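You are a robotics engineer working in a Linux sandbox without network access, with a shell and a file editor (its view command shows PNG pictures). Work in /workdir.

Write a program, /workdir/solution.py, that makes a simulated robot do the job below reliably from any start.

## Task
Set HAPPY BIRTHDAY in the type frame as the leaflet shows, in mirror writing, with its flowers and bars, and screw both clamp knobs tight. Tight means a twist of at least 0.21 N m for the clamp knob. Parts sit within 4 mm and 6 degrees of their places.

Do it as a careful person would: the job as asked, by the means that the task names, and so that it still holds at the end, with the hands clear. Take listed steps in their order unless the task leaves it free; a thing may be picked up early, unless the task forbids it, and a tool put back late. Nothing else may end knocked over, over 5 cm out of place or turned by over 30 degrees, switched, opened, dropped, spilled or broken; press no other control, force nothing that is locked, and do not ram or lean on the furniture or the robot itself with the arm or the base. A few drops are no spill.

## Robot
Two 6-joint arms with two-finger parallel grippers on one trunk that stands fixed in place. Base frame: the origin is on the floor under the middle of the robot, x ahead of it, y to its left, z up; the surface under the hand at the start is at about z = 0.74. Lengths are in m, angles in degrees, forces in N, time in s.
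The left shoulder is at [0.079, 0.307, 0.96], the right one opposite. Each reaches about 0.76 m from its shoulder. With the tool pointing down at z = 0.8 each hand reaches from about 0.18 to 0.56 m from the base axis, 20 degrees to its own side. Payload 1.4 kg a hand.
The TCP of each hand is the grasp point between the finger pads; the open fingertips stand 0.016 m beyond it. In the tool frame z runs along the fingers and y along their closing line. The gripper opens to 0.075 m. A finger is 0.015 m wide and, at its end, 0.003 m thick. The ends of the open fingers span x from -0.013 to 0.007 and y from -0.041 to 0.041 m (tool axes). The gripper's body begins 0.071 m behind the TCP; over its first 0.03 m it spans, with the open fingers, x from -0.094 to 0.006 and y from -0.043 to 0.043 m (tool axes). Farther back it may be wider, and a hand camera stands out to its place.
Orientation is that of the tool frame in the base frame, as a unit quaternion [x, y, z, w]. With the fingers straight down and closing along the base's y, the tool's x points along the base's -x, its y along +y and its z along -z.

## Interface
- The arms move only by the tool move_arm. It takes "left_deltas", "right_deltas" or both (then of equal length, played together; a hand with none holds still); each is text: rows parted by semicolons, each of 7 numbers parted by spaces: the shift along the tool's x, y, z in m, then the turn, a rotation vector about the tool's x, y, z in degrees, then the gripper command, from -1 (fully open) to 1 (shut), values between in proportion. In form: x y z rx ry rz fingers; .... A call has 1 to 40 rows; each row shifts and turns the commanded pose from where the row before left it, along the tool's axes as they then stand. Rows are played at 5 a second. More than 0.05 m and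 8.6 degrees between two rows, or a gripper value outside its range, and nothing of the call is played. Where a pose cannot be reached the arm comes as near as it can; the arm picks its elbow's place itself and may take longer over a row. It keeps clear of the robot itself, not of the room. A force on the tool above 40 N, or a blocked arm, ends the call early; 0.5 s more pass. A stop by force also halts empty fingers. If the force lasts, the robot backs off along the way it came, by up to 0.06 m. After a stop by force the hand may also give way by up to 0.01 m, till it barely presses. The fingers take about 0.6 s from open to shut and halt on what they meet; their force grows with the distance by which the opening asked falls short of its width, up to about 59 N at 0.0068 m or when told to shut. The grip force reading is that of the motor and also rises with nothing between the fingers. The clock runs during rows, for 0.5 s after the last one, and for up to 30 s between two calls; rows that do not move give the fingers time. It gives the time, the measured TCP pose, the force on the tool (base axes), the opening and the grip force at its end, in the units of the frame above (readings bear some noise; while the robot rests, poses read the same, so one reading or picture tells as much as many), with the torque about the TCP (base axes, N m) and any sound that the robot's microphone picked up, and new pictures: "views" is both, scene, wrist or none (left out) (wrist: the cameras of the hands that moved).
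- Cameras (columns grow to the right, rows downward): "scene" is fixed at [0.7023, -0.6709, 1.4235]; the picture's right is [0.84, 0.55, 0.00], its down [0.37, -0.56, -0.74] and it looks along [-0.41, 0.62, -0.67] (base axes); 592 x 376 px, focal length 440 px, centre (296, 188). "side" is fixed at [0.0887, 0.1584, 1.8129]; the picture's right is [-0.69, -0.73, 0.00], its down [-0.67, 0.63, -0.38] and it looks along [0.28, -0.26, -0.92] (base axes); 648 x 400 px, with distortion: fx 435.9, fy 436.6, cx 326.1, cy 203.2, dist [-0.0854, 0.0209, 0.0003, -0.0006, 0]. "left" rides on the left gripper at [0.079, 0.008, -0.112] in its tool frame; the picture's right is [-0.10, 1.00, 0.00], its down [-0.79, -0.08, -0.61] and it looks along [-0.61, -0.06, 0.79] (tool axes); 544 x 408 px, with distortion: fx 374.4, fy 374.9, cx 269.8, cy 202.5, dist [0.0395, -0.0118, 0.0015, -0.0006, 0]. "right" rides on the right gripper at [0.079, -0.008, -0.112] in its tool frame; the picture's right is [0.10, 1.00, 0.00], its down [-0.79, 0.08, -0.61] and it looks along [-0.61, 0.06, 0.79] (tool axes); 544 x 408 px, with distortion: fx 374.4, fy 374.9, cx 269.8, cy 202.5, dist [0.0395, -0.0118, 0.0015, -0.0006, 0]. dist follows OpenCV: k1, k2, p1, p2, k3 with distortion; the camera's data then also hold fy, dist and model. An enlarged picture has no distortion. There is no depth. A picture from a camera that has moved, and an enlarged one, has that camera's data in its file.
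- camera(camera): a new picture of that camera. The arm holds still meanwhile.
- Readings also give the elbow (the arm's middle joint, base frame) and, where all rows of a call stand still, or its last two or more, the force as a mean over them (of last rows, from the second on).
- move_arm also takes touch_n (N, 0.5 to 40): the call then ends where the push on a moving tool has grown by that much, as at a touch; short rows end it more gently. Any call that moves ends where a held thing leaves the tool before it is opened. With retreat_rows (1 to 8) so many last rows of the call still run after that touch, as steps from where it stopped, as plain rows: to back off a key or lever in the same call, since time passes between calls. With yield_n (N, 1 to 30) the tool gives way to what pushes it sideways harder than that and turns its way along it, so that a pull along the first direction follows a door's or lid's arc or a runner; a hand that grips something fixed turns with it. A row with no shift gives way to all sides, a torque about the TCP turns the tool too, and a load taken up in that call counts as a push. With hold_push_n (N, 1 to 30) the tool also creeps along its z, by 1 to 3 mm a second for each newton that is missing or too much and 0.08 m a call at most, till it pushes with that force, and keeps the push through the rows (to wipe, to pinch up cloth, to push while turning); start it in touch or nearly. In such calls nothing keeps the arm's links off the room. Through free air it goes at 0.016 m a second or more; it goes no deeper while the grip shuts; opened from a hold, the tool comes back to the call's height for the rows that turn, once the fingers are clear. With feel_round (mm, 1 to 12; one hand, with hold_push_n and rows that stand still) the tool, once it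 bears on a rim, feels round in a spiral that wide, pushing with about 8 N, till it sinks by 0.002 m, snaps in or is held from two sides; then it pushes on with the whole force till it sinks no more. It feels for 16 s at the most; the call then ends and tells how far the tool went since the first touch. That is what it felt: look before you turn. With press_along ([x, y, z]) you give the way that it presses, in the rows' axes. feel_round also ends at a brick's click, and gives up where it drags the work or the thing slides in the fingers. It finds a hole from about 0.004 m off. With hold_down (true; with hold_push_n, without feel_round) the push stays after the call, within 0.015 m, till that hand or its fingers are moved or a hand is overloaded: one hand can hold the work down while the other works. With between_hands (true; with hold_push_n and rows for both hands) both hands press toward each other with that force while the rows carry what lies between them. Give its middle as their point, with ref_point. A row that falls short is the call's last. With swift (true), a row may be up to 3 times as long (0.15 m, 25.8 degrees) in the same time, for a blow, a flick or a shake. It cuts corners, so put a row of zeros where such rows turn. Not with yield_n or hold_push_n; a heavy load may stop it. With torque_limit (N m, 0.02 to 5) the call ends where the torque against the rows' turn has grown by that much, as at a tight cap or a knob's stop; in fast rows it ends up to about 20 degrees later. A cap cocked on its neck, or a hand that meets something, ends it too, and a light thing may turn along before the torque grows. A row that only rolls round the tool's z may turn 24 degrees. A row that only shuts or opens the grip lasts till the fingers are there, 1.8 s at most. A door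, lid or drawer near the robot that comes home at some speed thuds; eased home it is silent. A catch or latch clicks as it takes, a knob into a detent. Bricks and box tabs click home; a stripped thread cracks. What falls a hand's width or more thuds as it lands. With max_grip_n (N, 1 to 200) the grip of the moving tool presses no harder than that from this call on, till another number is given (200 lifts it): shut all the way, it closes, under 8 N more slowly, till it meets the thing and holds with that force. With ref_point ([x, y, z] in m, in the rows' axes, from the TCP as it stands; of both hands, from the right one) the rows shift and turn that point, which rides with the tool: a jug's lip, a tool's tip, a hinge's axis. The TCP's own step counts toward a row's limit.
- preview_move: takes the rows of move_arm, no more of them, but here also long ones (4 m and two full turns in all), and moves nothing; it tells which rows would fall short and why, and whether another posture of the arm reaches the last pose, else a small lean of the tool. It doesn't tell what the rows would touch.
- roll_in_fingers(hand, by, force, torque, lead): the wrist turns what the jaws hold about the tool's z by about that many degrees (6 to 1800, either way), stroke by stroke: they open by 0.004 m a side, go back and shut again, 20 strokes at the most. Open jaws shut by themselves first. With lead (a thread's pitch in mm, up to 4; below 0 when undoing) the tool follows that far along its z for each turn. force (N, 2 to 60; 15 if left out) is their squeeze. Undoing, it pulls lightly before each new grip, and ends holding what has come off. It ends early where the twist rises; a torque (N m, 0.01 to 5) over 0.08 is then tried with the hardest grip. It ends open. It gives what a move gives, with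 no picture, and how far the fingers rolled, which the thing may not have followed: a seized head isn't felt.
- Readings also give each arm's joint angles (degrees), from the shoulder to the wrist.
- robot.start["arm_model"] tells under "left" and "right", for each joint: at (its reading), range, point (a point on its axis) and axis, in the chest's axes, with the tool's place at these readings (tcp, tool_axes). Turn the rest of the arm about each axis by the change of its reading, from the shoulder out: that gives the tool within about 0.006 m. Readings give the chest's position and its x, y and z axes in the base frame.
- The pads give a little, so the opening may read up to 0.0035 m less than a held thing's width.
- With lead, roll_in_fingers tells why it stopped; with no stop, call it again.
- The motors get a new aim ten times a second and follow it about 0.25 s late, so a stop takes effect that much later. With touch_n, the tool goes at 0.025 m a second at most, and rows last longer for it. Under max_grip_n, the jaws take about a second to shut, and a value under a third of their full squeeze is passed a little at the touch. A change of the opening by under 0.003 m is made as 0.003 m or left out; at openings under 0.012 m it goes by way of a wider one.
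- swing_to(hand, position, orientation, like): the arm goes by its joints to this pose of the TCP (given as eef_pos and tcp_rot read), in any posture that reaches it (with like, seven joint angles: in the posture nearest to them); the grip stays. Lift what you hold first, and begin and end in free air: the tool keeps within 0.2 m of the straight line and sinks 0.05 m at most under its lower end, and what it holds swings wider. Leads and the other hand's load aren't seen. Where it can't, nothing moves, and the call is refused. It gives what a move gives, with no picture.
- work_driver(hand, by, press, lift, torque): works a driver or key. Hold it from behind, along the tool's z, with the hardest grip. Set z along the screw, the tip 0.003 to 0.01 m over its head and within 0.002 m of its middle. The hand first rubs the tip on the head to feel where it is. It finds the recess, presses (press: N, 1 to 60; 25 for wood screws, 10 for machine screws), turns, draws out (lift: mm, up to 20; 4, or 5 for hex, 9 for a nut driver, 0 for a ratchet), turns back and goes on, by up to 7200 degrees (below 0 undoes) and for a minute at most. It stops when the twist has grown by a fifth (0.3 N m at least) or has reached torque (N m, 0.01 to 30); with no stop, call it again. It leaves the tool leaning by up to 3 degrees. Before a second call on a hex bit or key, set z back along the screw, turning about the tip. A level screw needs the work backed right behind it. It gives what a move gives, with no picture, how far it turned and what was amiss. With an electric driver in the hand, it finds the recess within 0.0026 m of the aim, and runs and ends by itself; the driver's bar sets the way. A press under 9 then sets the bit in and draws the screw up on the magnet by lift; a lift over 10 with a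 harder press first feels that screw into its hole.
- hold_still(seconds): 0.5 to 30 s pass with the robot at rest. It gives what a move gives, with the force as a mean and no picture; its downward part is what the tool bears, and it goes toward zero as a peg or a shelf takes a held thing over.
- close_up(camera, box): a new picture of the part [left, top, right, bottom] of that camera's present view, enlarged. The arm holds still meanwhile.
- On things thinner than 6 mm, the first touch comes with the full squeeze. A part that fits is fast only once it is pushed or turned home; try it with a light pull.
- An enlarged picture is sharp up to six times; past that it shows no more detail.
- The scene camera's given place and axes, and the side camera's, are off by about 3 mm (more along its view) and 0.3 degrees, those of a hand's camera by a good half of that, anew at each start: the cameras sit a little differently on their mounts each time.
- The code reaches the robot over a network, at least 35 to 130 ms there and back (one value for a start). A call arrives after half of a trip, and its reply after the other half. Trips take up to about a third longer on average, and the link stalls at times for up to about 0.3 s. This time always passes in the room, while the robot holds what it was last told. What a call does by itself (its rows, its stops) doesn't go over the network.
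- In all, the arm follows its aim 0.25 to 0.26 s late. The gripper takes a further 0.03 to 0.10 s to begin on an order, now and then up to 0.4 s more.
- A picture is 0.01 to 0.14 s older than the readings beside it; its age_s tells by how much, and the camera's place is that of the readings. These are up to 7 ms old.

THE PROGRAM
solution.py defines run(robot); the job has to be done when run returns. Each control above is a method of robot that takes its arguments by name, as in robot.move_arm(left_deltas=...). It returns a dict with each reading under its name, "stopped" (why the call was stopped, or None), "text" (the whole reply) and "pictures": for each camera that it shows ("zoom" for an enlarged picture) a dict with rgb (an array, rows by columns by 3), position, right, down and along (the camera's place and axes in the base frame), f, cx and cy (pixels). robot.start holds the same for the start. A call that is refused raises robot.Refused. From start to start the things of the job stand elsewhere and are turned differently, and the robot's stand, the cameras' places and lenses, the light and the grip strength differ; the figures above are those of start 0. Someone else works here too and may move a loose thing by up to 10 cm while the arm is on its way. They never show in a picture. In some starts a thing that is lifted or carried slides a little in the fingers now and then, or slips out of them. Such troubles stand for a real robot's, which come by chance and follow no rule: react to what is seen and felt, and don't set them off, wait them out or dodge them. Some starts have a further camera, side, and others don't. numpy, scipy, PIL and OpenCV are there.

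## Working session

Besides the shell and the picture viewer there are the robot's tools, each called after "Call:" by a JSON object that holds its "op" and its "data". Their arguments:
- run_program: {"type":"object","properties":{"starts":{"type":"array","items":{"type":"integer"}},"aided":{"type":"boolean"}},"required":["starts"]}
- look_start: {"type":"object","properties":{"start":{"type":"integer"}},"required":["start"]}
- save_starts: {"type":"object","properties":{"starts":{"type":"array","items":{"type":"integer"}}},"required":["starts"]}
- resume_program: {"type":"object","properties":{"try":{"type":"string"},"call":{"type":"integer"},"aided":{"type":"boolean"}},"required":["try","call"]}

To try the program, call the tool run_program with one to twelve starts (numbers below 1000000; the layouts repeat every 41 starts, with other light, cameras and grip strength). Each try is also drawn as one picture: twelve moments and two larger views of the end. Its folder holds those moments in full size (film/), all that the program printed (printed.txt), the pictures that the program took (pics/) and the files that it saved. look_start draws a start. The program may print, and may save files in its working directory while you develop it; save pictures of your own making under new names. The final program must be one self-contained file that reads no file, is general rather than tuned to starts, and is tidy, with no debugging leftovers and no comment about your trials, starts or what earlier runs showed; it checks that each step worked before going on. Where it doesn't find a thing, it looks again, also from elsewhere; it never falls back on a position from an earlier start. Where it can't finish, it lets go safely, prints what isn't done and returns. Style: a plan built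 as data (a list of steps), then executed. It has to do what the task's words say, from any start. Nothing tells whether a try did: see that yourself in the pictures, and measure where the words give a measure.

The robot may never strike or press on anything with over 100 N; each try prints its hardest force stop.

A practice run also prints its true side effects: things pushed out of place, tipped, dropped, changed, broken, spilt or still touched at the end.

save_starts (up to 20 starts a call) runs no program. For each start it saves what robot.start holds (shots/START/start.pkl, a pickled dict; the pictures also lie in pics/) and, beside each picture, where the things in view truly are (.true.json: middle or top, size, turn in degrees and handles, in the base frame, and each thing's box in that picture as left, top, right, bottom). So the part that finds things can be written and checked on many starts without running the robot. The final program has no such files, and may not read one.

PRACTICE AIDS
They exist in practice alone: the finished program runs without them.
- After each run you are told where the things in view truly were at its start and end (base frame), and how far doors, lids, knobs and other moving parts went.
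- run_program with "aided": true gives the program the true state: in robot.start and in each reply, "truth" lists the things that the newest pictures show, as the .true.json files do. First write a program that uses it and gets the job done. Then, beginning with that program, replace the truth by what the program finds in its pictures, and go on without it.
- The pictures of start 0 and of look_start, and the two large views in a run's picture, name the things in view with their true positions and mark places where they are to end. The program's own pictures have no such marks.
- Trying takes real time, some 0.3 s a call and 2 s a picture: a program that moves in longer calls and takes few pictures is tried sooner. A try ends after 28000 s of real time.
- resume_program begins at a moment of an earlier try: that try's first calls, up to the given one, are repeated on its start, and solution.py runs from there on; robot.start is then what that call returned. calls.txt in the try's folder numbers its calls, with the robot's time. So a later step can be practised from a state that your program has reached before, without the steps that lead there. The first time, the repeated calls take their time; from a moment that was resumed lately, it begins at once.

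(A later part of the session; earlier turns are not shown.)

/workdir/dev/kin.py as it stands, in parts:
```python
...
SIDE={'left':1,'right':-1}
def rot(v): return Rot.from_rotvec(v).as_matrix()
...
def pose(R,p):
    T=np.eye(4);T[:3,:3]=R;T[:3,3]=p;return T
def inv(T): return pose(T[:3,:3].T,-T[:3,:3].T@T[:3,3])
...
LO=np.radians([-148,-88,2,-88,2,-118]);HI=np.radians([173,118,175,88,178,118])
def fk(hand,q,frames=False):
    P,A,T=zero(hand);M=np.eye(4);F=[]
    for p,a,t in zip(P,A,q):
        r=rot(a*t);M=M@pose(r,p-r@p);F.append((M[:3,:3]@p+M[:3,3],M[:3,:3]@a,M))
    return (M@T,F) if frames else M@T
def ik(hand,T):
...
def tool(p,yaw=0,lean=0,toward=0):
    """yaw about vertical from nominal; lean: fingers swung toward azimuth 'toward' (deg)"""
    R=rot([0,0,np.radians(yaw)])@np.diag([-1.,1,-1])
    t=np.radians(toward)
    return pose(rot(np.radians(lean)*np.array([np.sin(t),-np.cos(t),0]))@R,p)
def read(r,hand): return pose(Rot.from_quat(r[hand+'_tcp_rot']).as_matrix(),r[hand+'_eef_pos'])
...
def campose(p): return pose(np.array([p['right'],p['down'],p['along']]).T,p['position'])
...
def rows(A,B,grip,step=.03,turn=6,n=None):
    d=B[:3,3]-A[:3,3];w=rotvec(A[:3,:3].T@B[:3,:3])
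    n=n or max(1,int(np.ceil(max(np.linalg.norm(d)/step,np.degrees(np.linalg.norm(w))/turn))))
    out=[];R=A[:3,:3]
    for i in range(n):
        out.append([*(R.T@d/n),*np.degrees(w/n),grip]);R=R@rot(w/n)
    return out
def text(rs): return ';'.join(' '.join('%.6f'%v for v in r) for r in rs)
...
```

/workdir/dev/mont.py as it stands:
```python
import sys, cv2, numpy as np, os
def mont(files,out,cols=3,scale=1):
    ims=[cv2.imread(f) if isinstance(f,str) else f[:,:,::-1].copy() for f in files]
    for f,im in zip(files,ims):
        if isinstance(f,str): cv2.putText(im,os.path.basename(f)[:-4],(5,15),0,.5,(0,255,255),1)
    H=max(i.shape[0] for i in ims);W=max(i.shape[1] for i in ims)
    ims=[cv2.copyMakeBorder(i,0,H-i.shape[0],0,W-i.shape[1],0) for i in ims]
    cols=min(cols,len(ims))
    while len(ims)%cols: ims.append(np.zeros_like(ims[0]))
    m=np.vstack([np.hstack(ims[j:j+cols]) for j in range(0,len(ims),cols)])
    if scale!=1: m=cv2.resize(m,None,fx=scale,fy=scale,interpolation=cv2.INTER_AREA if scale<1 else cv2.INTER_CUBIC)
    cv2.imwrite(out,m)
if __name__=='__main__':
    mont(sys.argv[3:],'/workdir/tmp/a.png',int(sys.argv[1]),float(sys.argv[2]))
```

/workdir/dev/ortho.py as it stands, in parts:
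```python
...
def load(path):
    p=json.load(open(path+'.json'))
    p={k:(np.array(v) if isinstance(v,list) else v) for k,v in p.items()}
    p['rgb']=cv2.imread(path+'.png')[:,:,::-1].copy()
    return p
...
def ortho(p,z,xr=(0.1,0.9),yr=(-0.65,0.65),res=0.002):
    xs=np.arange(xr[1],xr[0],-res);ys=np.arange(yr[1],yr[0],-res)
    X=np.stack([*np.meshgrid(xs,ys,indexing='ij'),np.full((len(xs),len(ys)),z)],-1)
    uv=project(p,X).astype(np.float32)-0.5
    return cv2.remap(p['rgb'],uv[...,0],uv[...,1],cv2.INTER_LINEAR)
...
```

View /workdir/tmp/a.png

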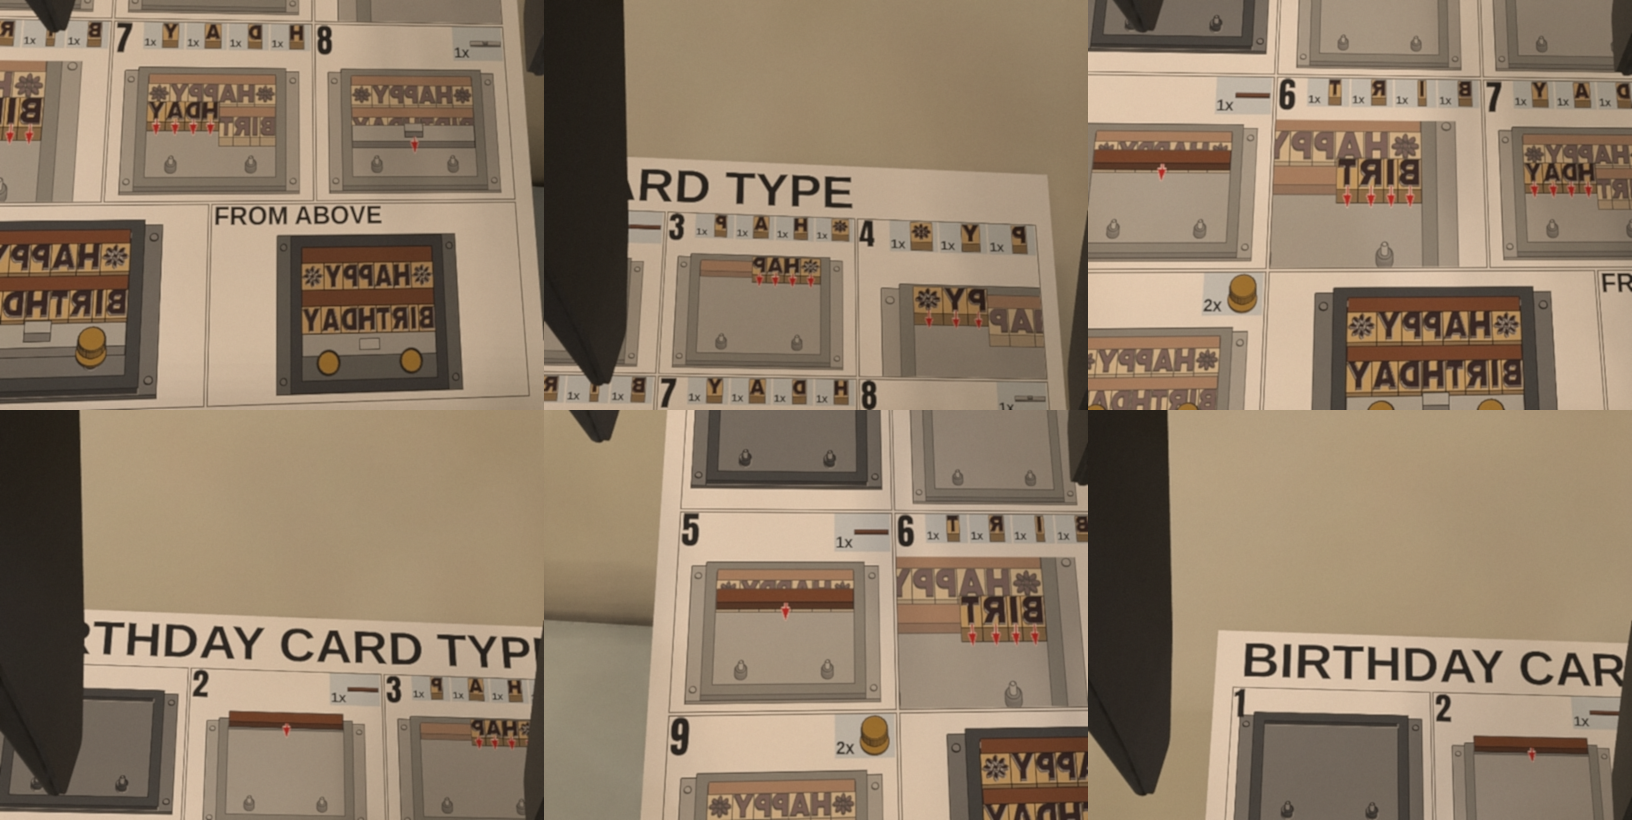

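View /workdir/tmp/b.png

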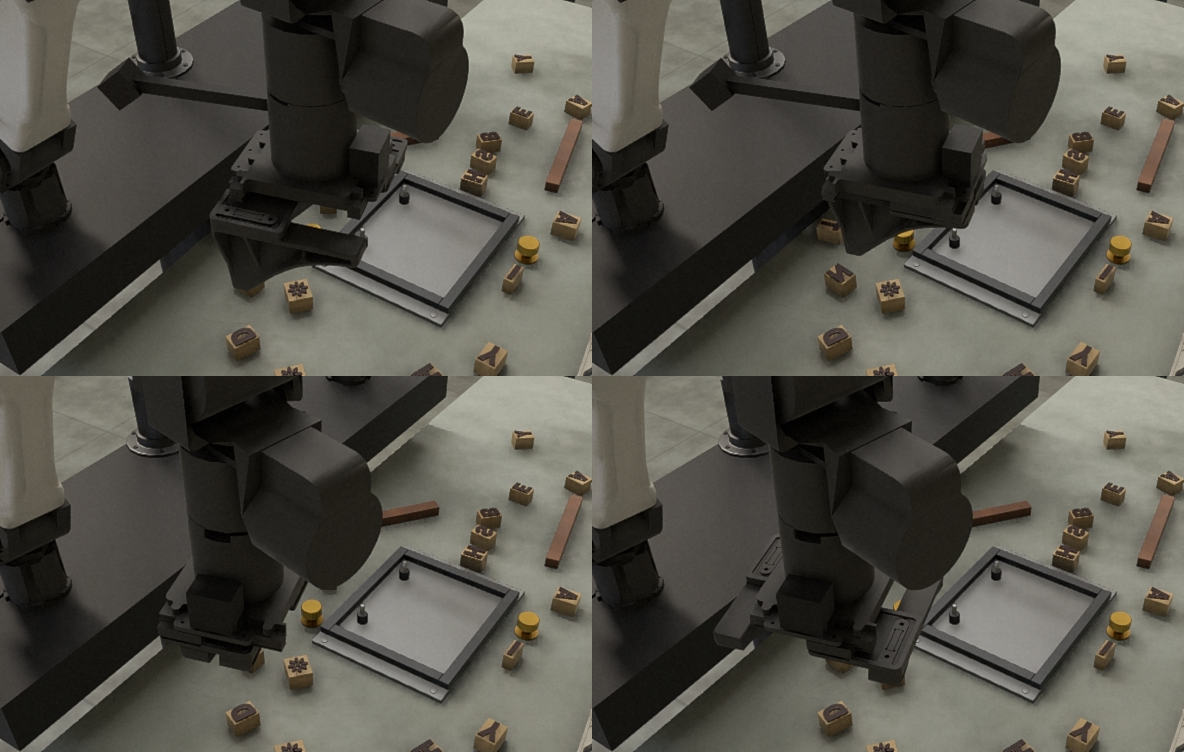

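```bash
cd /workdir; python3 -c "
import pickle,sys,numpy as np,cv2
sys.path.insert(0,'dev')
from mont import mont
from ortho import *
L=pickle.load(open('runs/005_start0/log.pkl','rb'))
Z=[e['r']['pictures']['zoom'] for e in L if e['tag']=='table']
ims=[]
for p in (Z[0],Z[3]):
    im=ortho(p,0.756,(0.26,0.48),(-0.16,0.12),0.0004)
    for v in np.arange(0.26,0.48,0.02): cv2.putText(im,'-%.2f'%v,(0,int((0.48-v)/.0004)+4),0,.4,(255,255,0))
    for v in np.arange(-.16,0.12,0.02): cv2.putText(im,'|%.2f'%v,(int((0.12-v)/.0004)-1,12),0,.4,(255,255,0))
    ims.append(im)
mont(ims,'tmp/a.png',2)
c=[e['r']['pictures'][e['h']]['rgb'] for e in L if e['tag']=='cal']
mont(c[0:56:4][:12],'tmp/b.png',4,.75)
"
```

```text
(no output)
```

View /workdir/tmp/a.png

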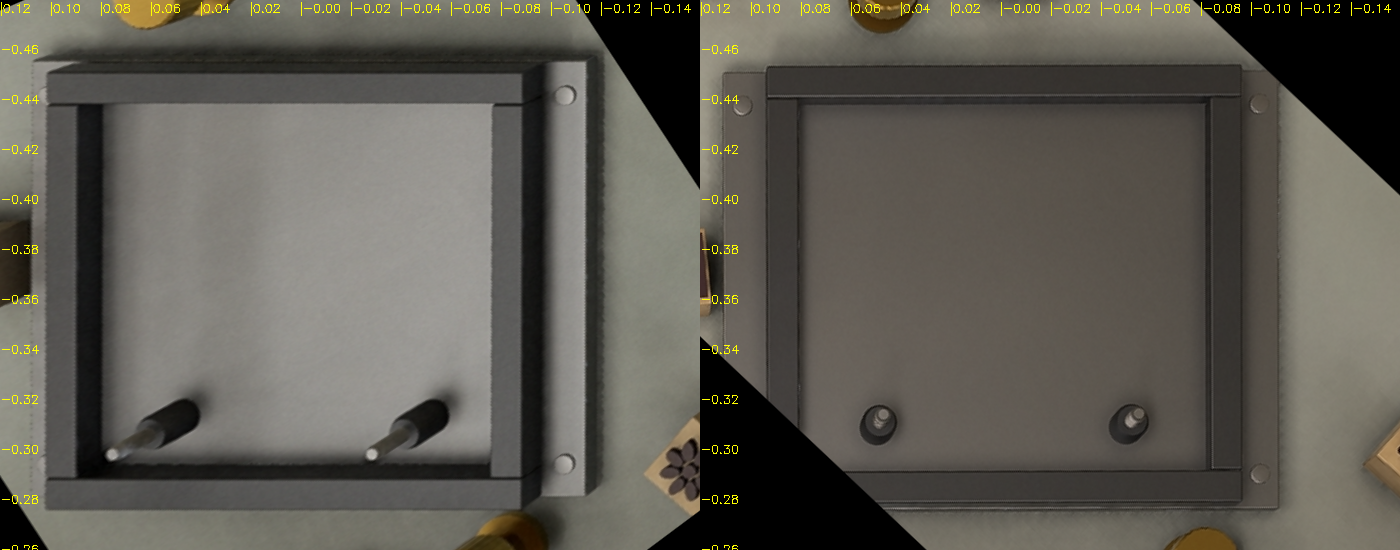

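View /workdir/tmp/b.png

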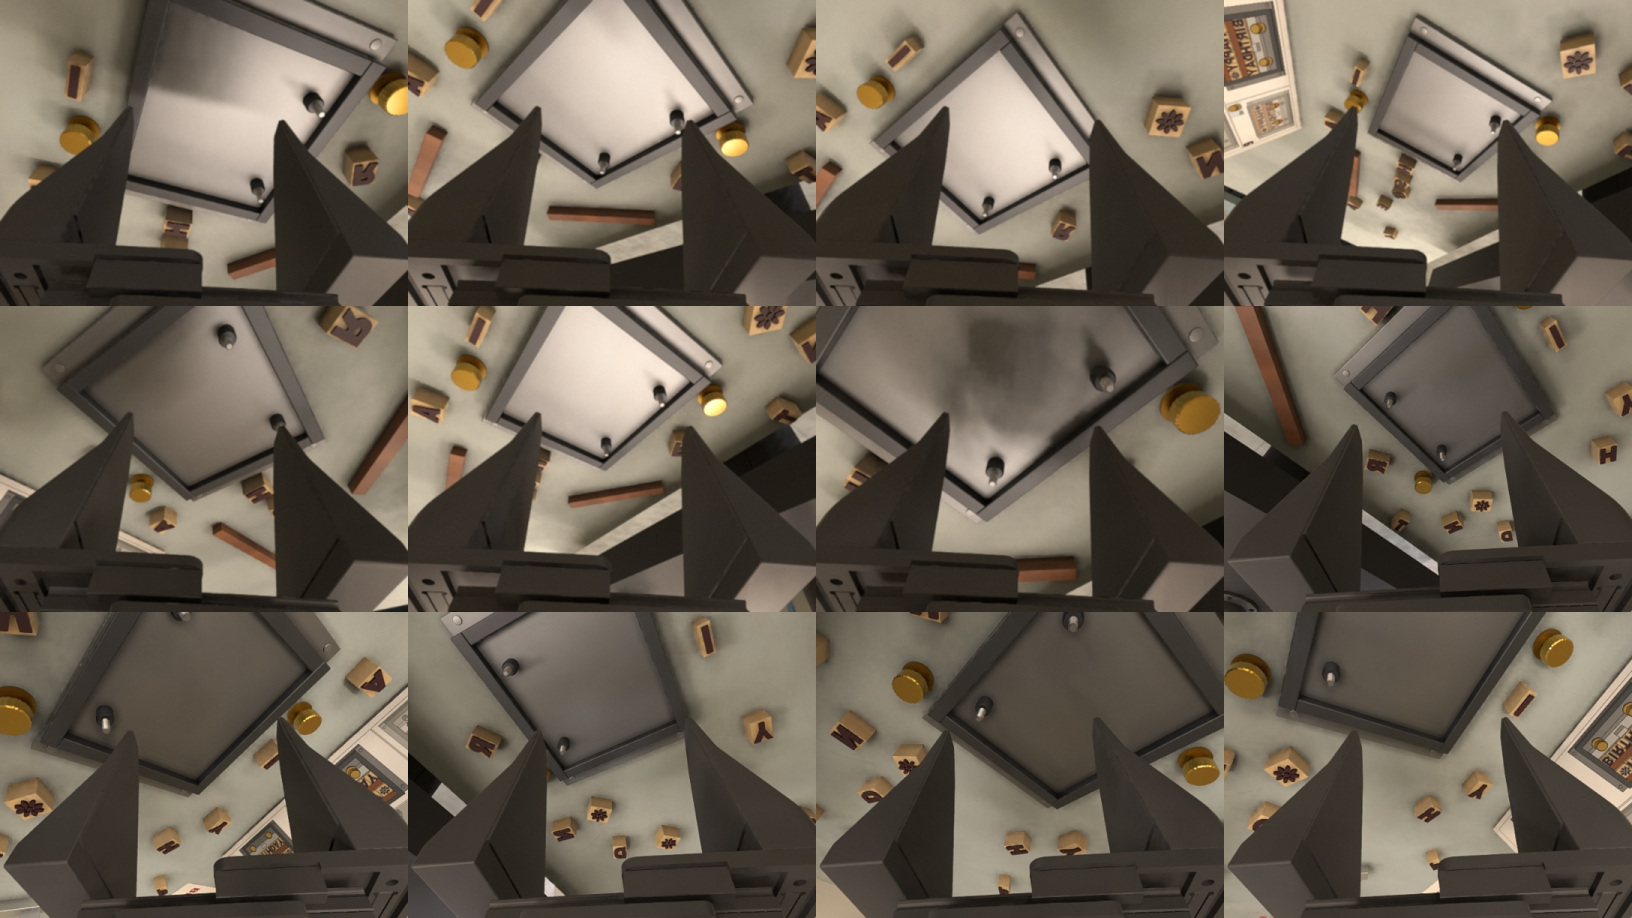

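```bash
cd /workdir; cat > dev/e3.py <<'EOF'
import os, time, pickle
def run(robot):
    C={h:read(robot.start,h) for h in SIDE}
    log=[]
    def go(h,T,grip=-1,tag=None,**kw):
        q0=ik(h,C[h])[0];q,m=ik(h,T)
        if m<0 or (q<LO).any() or (q>HI).any(): print('unreachable',tag,np.degrees(q),m);return None
        k=int(np.abs(q-q0).max()/.11)+2
        rs=[];A=C[h]
        for i in range(k):
            P=fk(h,q0+(q-q0)*(i+1)/k);rs+=rows(A,P,grip,.045,8);A=P
        rs+=[[0]*6+[grip]]*2
        while len(rs)>40: robot.move_arm(**{h+'_deltas':text(rs[:30])});rs=rs[30:]
        r=robot.move_arm(**{h+'_deltas':text(rs)},**kw);C[h]=T
        log.append(dict(h=h,cmd=T,r=r,tag=tag))
        if r['stopped']: print(r['stopped'])
        return r
    def zoom(c,box,tag):
        r=robot.close_up(camera=c,box=[int(b) for b in box]);log.append(dict(h=c,r=r,tag=tag))
    def proj(p,X):
        c=np.array([p['right'],p['down'],p['along']])@(np.array(X)-p['position']);return np.array([p['cx'],p['cy']])+p['f']*c[:2]/c[2]
    go('right',tool([.36,-.12,.97]))
    go('left',tool([.36,.08,.99],-90,52,-90),tag='l')
    for yaw,g in ((0,1),(90,1),(90,-.2),(-60,-1)):
        go('right',tool([.36,-.12,.97],yaw),g,tag='r')
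        zoom('left',[150,110,390,290],'grip')
    go('right',tool([.36,-.08,.97],90),-1,tag='r')
    r=robot.camera(camera='left');log.append(dict(h='left',r=r,tag='gripfull'))
    go('left',tool([.3,.3,.96]))
    go('right',tool([.3,-.3,.96]))
    items={'right':[[.366,-.27],[.481,-.194],[.243,-.402],[.291,-.255],[.492,-.008],[.525,-.133],[.232,-.007],[.173,-.117],[.23,-.18],[.378,-.40],[.257,-.085],[.31,-.05]],
           'left':[[.42,.377],[.298,.448],[.348,.222],[.35,.175],[.34,.31],[.48,.048],[.44,.29]]}
    for h in items:
        for x,y in items[h]:
            for yaw,lean in ((0,-30),(60*-SIDE[h],0)):
                T=tool([0,0,0],yaw,lean,yaw)
                cam=T[:3,:3]@[.079,0,-.112];d=T[:3,:3]@[-.52,0,.855]
                T[:3,3]=np.array([x,y,.76])-d*.22-cam
                if T[0,3]<.24: T[0,3]=.24;T[2,3]=max(T[2,3],.85)
                r=go(h,T,views='wrist',tag='view')
                if r is None: continue
                u,v=proj(r['pictures'][h],[x,y,.76]);u=np.clip(u,90,450);v=np.clip(v,68,330)
                zoom(h,[u-90,v-68,u+90,v+68],'item')
        go(h,tool([.3,.45*SIDE[h],.96]))
    pickle.dump(log,open('log.pkl','wb'))
EOF
cat dev/kin.py | sed '/^if __name__/,$d' > solution.py; cat dev/e3.py >> solution.py
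```

```text
(no output)
```

Call:
{"op": "run_program", "data": {"starts": [0]}}

```text
start 0: the program ran to its end; ended at 148 s after 76 calls; force stops 0; side effects: none; picture: runs/006_start0/film.png
truly, at the start (base frame, m): flower type block middle [0.366, -0.27, 0.752], turned 138.0 degrees; letter h type block middle [0.481, -0.194, 0.752], turned 160.0 degrees; letter a type block middle [0.508, 0.114, 0.752], turned -83.0 degrees; letter p type block middle [0.243, -0.402, 0.752], turned -32.0 degrees; letter p type block middle [0.561, -0.317, 0.752], turned -135.0 degrees; letter y type block middle [0.298, 0.448, 0.752], turned 130.0 degrees; flower type block middle [0.3, -0.166, 0.752], turned 49.0 degrees; letter b type block middle [0.348, 0.222, 0.752], turned -44.0 degrees; letter i type block middle [0.492, -0.008, 0.752], turned -1.0 degrees; letter r type block middle [0.232, -0.007, 0.752], turned 32.0 degrees; letter t type block middle [0.173, -0.117, 0.752], turned -76.0 degrees; letter h type block middle [0.372, 0.129, 0.752], turned 95.0 degrees; letter d type block middle [0.291, -0.255, 0.752], turned -22.0 degrees; letter a type block middle [0.42, 0.377, 0.752], turned -107.0 degrees; letter y type block middle [0.525, -0.133, 0.752], turned 178.0 degrees; spacing bar middle [0.222, 0.146, 0.747], turned -128.0 degrees
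truly, at the end (base frame, m): flower type block middle [0.366, -0.27, 0.752], turned 138.0 degrees; letter h type block middle [0.481, -0.194, 0.752], turned 160.0 degrees; letter a type block middle [0.508, 0.114, 0.752], turned -83.0 degrees; letter p type block middle [0.243, -0.402, 0.752], turned -32.0 degrees; letter p type block middle [0.561, -0.317, 0.752], turned -135.0 degrees; letter y type block middle [0.298, 0.448, 0.752], turned 130.0 degrees; flower type block middle [0.3, -0.166, 0.752], turned 49.0 degrees; letter b type block middle [0.348, 0.222, 0.752], turned -44.0 degrees; letter i type block middle [0.492, -0.008, 0.752], turned -1.0 degrees; letter r type block middle [0.232, -0.007, 0.752], turned 32.0 degrees; letter t type block middle [0.173, -0.117, 0.752], turned -76.0 degrees; letter h type block middle [0.372, 0.129, 0.752], turned 95.0 degrees; letter d type block middle [0.291, -0.255, 0.752], turned -22.0 degrees; letter a type block middle [0.42, 0.377, 0.752], turned -107.0 degrees; letter y type block middle [0.525, -0.133, 0.752], turned 178.0 degrees; spacing bar middle [0.222, 0.146, 0.747], turned -128.0 degrees
unreachable view [ 10.9155  83.0742  13.7608 112.7141  84.5671   9.4817] -0.06426602205284859
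unreachable view [ 27.5117  83.6835  13.7608 109.6709  76.6461  24.2777] -0.1335638864111659
unreachable view [ 34.4632  77.1232  13.7608  89.116   90.     -25.5368] -0.006070887625456156
unreachable view [ 15.7119  83.6587  13.7608 111.6449  82.2182  13.6918] -0.12029336478242125
unreachable view [-12.6198  60.2646  57.455   91.6774  96.2715 -10.9732] 0.03705635183528788
unreachable view [ -8.9549  80.8829  16.4878 112.326   94.4638  -7.7709] 0.00014609761223605133
unreachable view [ 24.6698  83.4336  13.7608 110.4896  77.9541  21.6914] -0.1059753533795822
unreachable view [  1.1263  82.4466  13.7608 113.7878  89.4369   0.9754] -0.01410266927367787
```

```bash
cd /workdir; python3 -c "
import pickle,sys
sys.path.insert(0,'dev')
from mont import mont
L=pickle.load(open('runs/006_start0/log.pkl','rb'))
g=lambda tag:[list(e['r']['pictures'].values())[0]['rgb'] for e in L if e['tag']==tag]
mont([i[::-1,::-1] for i in g('grip')+g('gripfull')],'tmp/a.png',3)
mont(g('item'),'tmp/b.png',6,.5)
"
```

```text
(no output)
```

View /workdir/tmp/a.png

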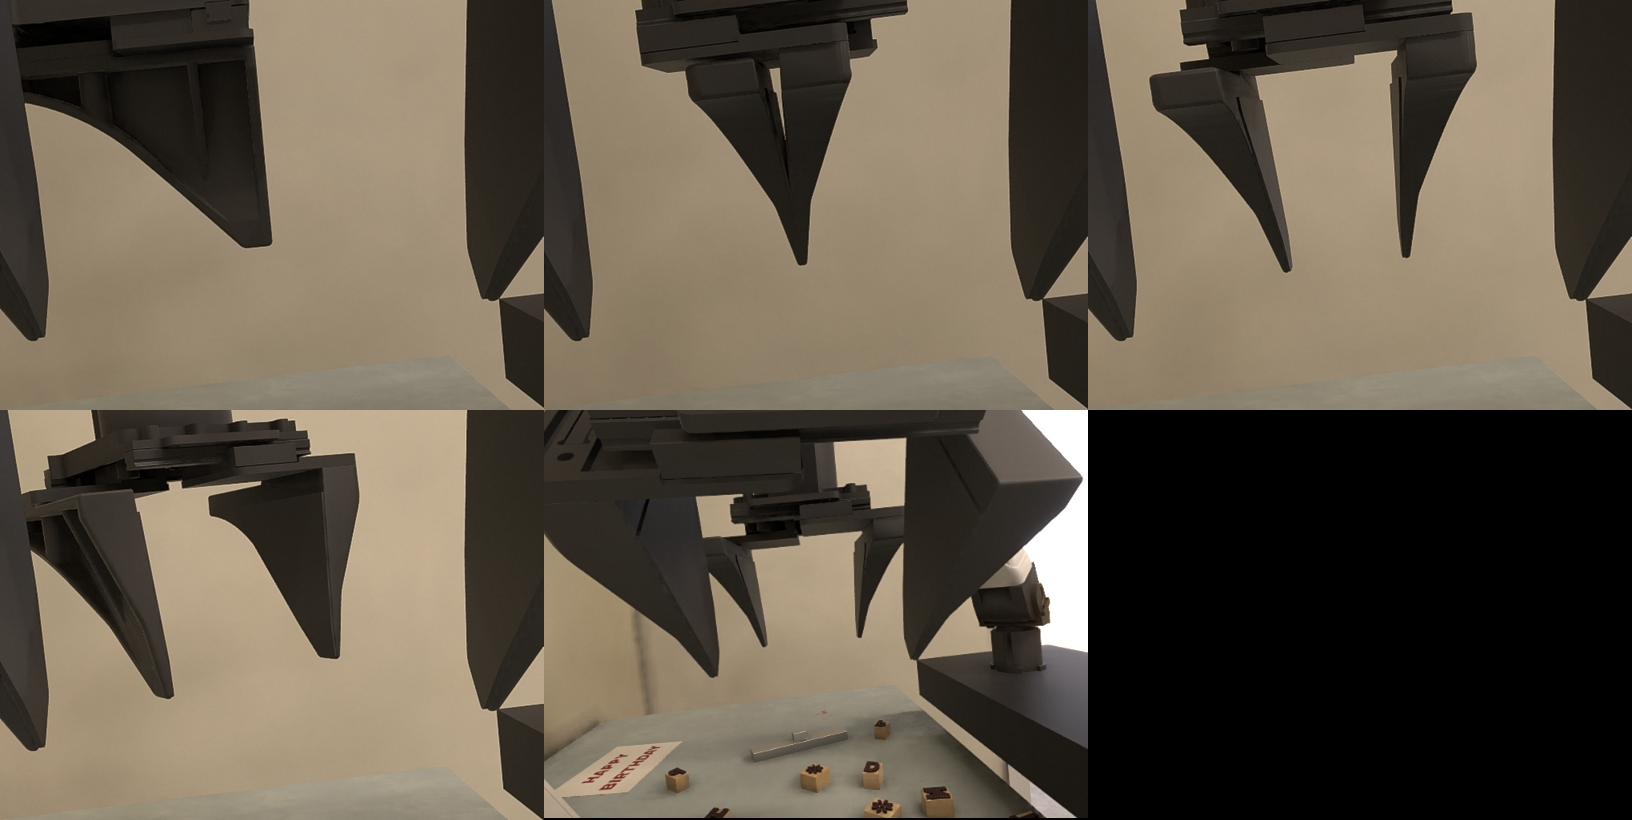

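View /workdir/tmp/b.png

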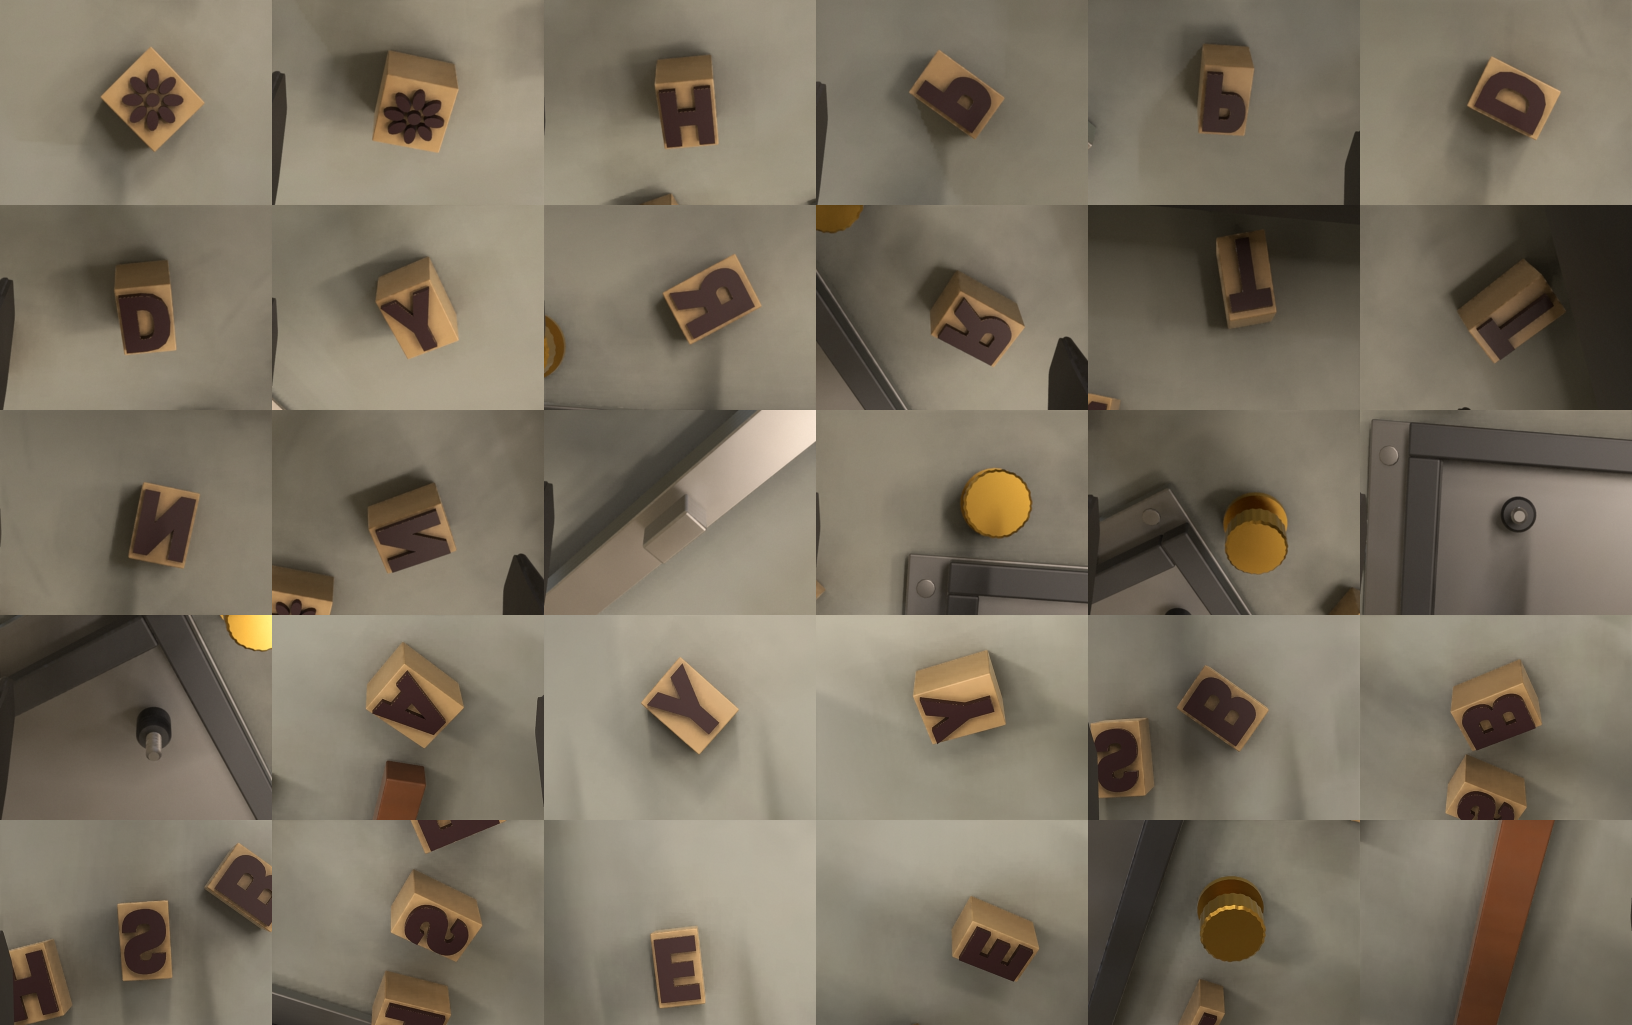

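View /workdir/tmp/a.png

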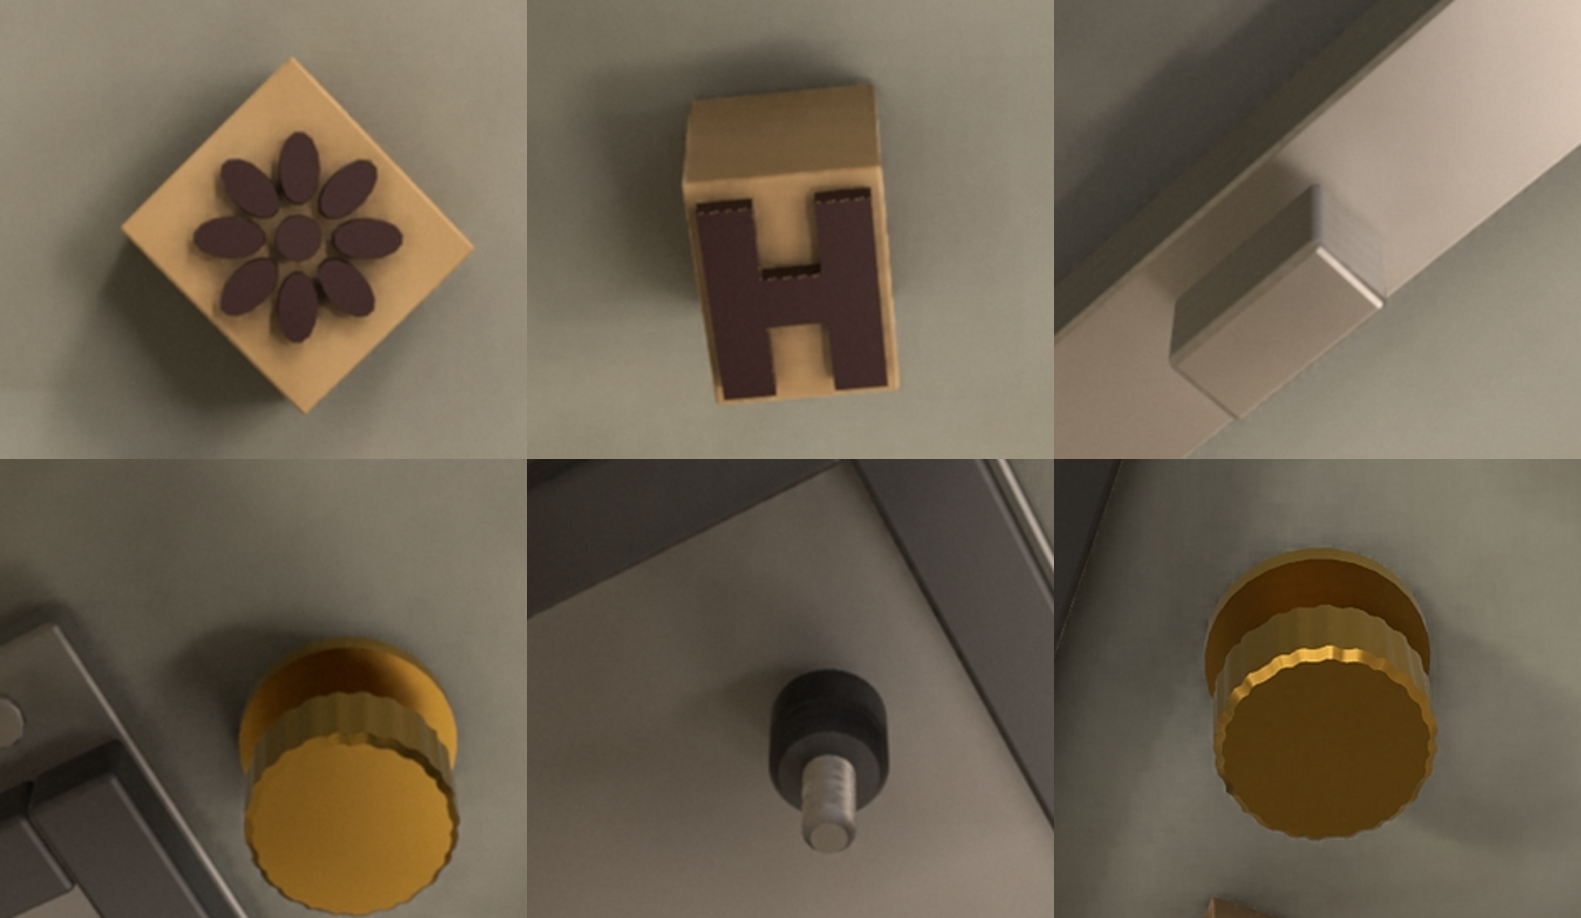

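```bash
cd /workdir; cat > dev/trk.py <<'EOF'
import numpy as np, cv2
from kin import *
WARM,INK,ANY=0,1,2
def unit(v): return v/np.linalg.norm(v,axis=-1,keepdims=True)
def apply(T,X): return X@T[:3,:3].T+T[:3,3]
def planar(x,y,yaw,z=0.): return pose(rot([0,0,yaw]),[x,y,z])
def twist(v): return pose(rot(v[3:]),v[:3])
class View:
    def __init__(s,p):
        rgb=p['rgb'];s.f=p['f'];s.c=np.array([p['cx'],p['cy']])-.5
        if p.get('dist') is not None:
            K=np.array([[s.f,0,s.c[0]],[0,p['fy'],s.c[1]],[0,0,1]]);N=K.copy();N[1,1]=s.f
            m=cv2.initUndistortRectifyMap(K,np.array(p['dist'],float),None,N,rgb.shape[1::-1],cv2.CV_32FC1)
            rgb=cv2.remap(rgb,*m,cv2.INTER_CUBIC,borderMode=cv2.BORDER_REPLICATE)
        s.rgb=rgb;T=campose(p);u,_,v=np.linalg.svd(T[:3,:3]);s.T=pose(u@v,T[:3,3])
        im=cv2.GaussianBlur(rgb.astype(np.float32),(0,0),.7)
        s.ref=np.median(im[:im.shape[0]//2].reshape(-1,3),0)
        n=im/s.ref
        s.ch=np.dstack([n[...,0]-n[...,2],n.mean(2)])
        s.free=np.ones(rgb.shape[:2],np.uint8)
    def px(s,C): return s.c+s.f*C[...,:2]/C[...,2:]
    def sample(s,im,uv):
        uv=uv.astype(np.float32);return cv2.remap(im,uv[...,0],uv[...,1],cv2.INTER_LINEAR,borderMode=cv2.BORDER_CONSTANT)
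def box_edges(lo,hi,kind,step):
    out=[];lo=np.array(lo,float);hi=np.array(hi,float);E=np.eye(3)
    for a in range(3):
        b,c=(a+1)%3,(a+2)%3;n=max(1,int(round((hi[a]-lo[a])/step)))
        for sb in (-1,1):
            for sc in (-1,1):
                for k in range(n):
                    p=np.zeros(3);p[a]=lo[a]+(k+.5)/n*(hi[a]-lo[a]);p[b]=hi[b] if sb>0 else lo[b];p[c]=hi[c] if sc>0 else lo[c]
                    out.append([*p,*(E[a]*(hi[a]-lo[a])/n),*(E[b]*sb),*(E[c]*sc),kind])
    return np.array(out)
def hidden(P,eye,boxes,grow=-2e-4):
    d=eye-P;d=np.where(abs(d)<1e-9,1e-9,d);h=np.zeros(len(P),bool)
    for lo,hi in boxes:
        a=(np.array(lo)-grow-P)/d;b=(np.array(hi)+grow-P)/d
        t0=np.minimum(a,b).max(1);t1=np.maximum(a,b).min(1)
        h|=(t1>np.maximum(t0,0))&(t0<1)
    return h
def visible(E,boxes,T):
    eye=inv(T)[:3,3];v=unit(eye-E[:,:3]);f1=(v*E[:,6:9]).sum(1);f2=(v*E[:,9:12]).sum(1)
    ok=(np.maximum(f1,f2)>0)&~hidden(E[:,:3],eye,boxes)
    crease=np.minimum(f1,f2)>0
    ok&=~(crease&(np.minimum(f1,f2)<.15))
    ok&=~(crease&(E[:,12]==INK))
    k=np.where(crease,ANY,E[:,12]).astype(int)
    return ok,k
def profiles(v,E,kind,T,R):
    C=apply(T,E[:,:3]);u=v.px(C);t=v.px(apply(T,E[:,:3]+E[:,3:6]/2))-v.px(apply(T,E[:,:3]-E[:,3:6]/2))
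    n=unit(t[:,::-1]*[1,-1]);o=v.px(apply(T,E[:,:3]+1e-4*(E[:,6:9]+E[:,9:12])))-u
    n*=np.where((o*n).sum(1)<0,-1,1)[:,None]
    s=np.arange(-R-1,R+2);a=np.array([-.3,-.1,.1,.3])
    uv=u[:,None,None]+a[None,:,None,None]*t[:,None,None]+s[None,None,:,None]*n[:,None,None]
    uv=uv.reshape(len(E)*4,len(s),2)
    p=v.sample(v.ch,uv).reshape(len(E),4,len(s),2).mean(1);free=v.sample(v.free,uv).reshape(len(E),4,len(s)).min(1)
    g=p[:,2:]-p[:,:-2];L=np.maximum(p[:,:,1].mean(1,keepdims=True),.15)
    S=np.where(kind[:,None]==WARM,-g[...,0]*3,np.where(kind[:,None]==INK,g[...,1],abs(g[...,1])))/L
    S=np.maximum(S,0)*free[:,2:]*free[:,:-2]
    Jp=v.f/C[:,2:]*np.c_[n,-(n*C[:,:2]).sum(1)/C[:,2]]
    Jp=Jp@T[:3,:3]
    return S,np.c_[Jp,np.cross(E[:,:3],Jp)],u,n,free[:,R+1]>0
def peaks(S,at,sig):
    R=S.shape[1]//2;s=np.arange(-R,R+1)
    top=np.zeros(S.shape,bool);top[:,1:-1]=(S[:,1:-1]>=S[:,2:])&(S[:,1:-1]>S[:,:-2])&(S[:,2:]>0)&(S[:,:-2]>0)
    q=top*S/(S+.12)*np.exp(-.5*((s-at[:,None])/sig)**2)
    i=np.clip(q.argmax(1),1,2*R-1);k=np.arange(len(S));a,b,c=S[k,i-1],S[k,i],S[k,i+1]
    d=i-R+.5*(a-c)/np.minimum(a-2*b+c,-1e-6)
    return d,q[k,i]
def fit(v,E0,boxes,T,sig,R=10,dbg=None,shift=True):
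    """T: object in camera; twists in the object's frame, prior sig(6)"""
    tot=np.zeros(6);P=np.diag(1/np.array(sig)**2)
    for rnd,(R,sgs) in enumerate(((R,(4,3,2)),(5,(2,1.5)),(4,(1.5,1.2)))):
        ok,kind=visible(E0,boxes,T);C=apply(T,E0[:,:3]);ok&=C[:,2]>.02
        u=v.px(C);ok&=(u>0).all(1)&(u<v.rgb.shape[1::-1]).all(1)
        if ok.sum()<6: return None
        E=E0[ok];kind=kind[ok]
        S,J,u,n,free=profiles(v,E,kind,T,R)
        at=np.zeros(len(E));d=np.zeros(6)
        if rnd==0 and shift:
            g=np.arange(-R+1,R);G=np.stack(np.meshgrid(g,g),-1).reshape(-1,2);G=G[np.hypot(*G.T)<R]
            Q=S/(S+.12);idx=np.rint(G@n.T).astype(int)+R
            at=n@G[Q[np.arange(len(E)),idx].sum(1).argmax()]
        for sg in sgs:
            m,w=peaks(S,at,sg);w=w/.7**2/4
            H=J.T@(J*w[:,None]);d=np.linalg.solve(H+P,J.T@(w*m)-P@tot);at=J@d
        T=T@twist(d);tot+=d
    good=(w*.49*4>.15)&(abs(m-at)<1.2)
    if dbg is not None: dbg.append((u+n*at[:,None],u+n*m[:,None],good,free))
    return dict(T=T,H=H,share=good.sum()/max(free.sum(),1),n=good.sum(),rms=np.sqrt(np.mean((m-at)[good]**2)) if good.any() else 9,E=E,res=m-at,w=w,Jp=J[:,:3],kind=kind)
def draw(v,dbg,k=2):
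    im=cv2.resize(v.rgb,None,fx=k,fy=k,interpolation=cv2.INTER_CUBIC)
    for a,b,good,free in dbg:
        for p,g,f in zip(a,good,free):
            if f: cv2.circle(im,tuple(int(x) for x in ((p+.5)*k-.5)*16),12,(0,255,0) if g else (255,0,0),-1,cv2.LINE_AA,4)
    return im
EOF
cat > tmp/t2.py <<'EOF'
import pickle,sys,numpy as np,cv2
sys.path.insert(0,'dev')
from mont import mont
from trk import *
L=pickle.load(open('runs/006_start0/log.pkl','rb'))
Z=[e['r']['pictures']['zoom'] for e in L if e['tag']=='item']
W=dict(zip('*HPDYRTNABSE',[27,22,19,21,23,22,18,23,24,20,19,18]))
Y={'*':138,'H':160,'P':-32,'D':-22,'Y':178,'R':32,'T':-76,'A':-107,'B':-44}
sel=[(0,'*',138),(2,'H',160),(3,'P',-32),(5,'D',-22),(8,'R',32),(10,'T',-76),(12,'N',None),(19,'A',-107),(20,'Y',130),(22,'B',-44),(24,'S',None),(26,'E',None)]
out=[];fits={}
for i,nm,yaw in sel:
    v=View(Z[i]);w=W[nm]/2000
    lo,hi=[-w,-.015,0],[w,.015,.021]
    E=box_edges(lo,hi,WARM,.002)
    m=(cv2.GaussianBlur(v.ch[...,0]/v.ch[...,1],(0,0),2)>.15).astype(np.uint8);n,lab,st,cen=cv2.connectedComponentsWithStats(m)
    k=min((k for k in range(1,n) if st[k,4]>3000),key=lambda k:np.hypot(*(cen[k]-[300,190])))
    d=v.T[:3,:3]@np.r_[(cen[k]-v.c)/v.f,1];X=v.T[:3,3]+d*(.751-v.T[2,3])/d[2]
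    best=None
    for y in ([yaw-4,yaw,yaw+4] if yaw is not None else range(0,180,6)):
        dbg=[];r=fit(v,E,[(lo,hi)],inv(v.T)@planar(X[0],X[1],np.radians(y),.74),[.02,.02,.02,.03,.03,.2],16,dbg)
        r=fit(v,E,[(lo,hi)],r['T'],[.02,.02,.02,.03,.03,.2],10,dbg)
        if best is None or r['share']>best[0]['share']: best=r,dbg
    r,dbg=best;Tw=v.T@r['T'];print(nm,r['share'],r['rms'],Tw[:3,3],np.degrees(Rot.from_matrix(Tw[:3,:3]).as_euler('xyz')))
    g=(np.arange(340)-169.5)*1e-4;P=np.stack([*np.meshgrid(g,-g),np.full((340,340),.023)],-1)
    im=v.sample(v.rgb,v.px(apply(r['T'],P)));fits[nm]=(i,r['T'],im)
    im=im.copy();cv2.rectangle(im,(int(170-w*1e4),20),(int(170+w*1e4),320),(0,255,0));out.append(im)
pickle.dump(fits,open('tmp/gl.pkl','wb'))
mont(out,'tmp/a.png',4)
EOF
python3 tmp/t2.py
```

```text
* 1.0 0.3193493004092015 [ 0.3637 -0.2638  0.7429] [  0.2402  -1.0509 140.0681]
H 1.0 0.22671718030809063 [ 0.4805 -0.188   0.7407] [ -1.7002  -0.0507 162.6194]
P 1.0 0.2011858279661703 [ 0.24   -0.4005  0.7423] [ -0.194    0.2593 -30.1613]
D 1.0 0.41417745787937255 [ 0.2886 -0.2481  0.742 ] [  0.5258   0.2689 -20.5032]
R 1.0 0.377072346514103 [0.2289 0.0045 0.7434] [-1.3761 -2.419  33.917 ]
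T 0.961038961038961 0.4067508285537001 [ 0.1698 -0.1085  0.7422] [  1.0355   1.0039 -73.9613]
N 0.7027027027027027 0.4079633517485572 [ 0.2391 -0.1725  0.7317] [-2.9162 -2.8972 -5.605 ]
A 0.9819819819819819 0.2502951830603738 [0.4208 0.3803 0.7374] [   0.5448   -1.0934 -103.0686]
Y 1.0 0.07415637869683472 [0.2939 0.4517 0.7417] [ -0.0511  -0.0554 133.4116]
B 1.0 0.19477936969518853 [0.3443 0.2216 0.7412] [ -1.068    0.6796 -40.0702]
S 1.0 0.7560104160854237 [0.3568 0.177  0.7451] [ 1.263   1.616  88.2229]
E 0.9705882352941176 0.42133538688117617 [0.3573 0.3075 0.7407] [ 0.7179 -1.3593 91.5729]
```

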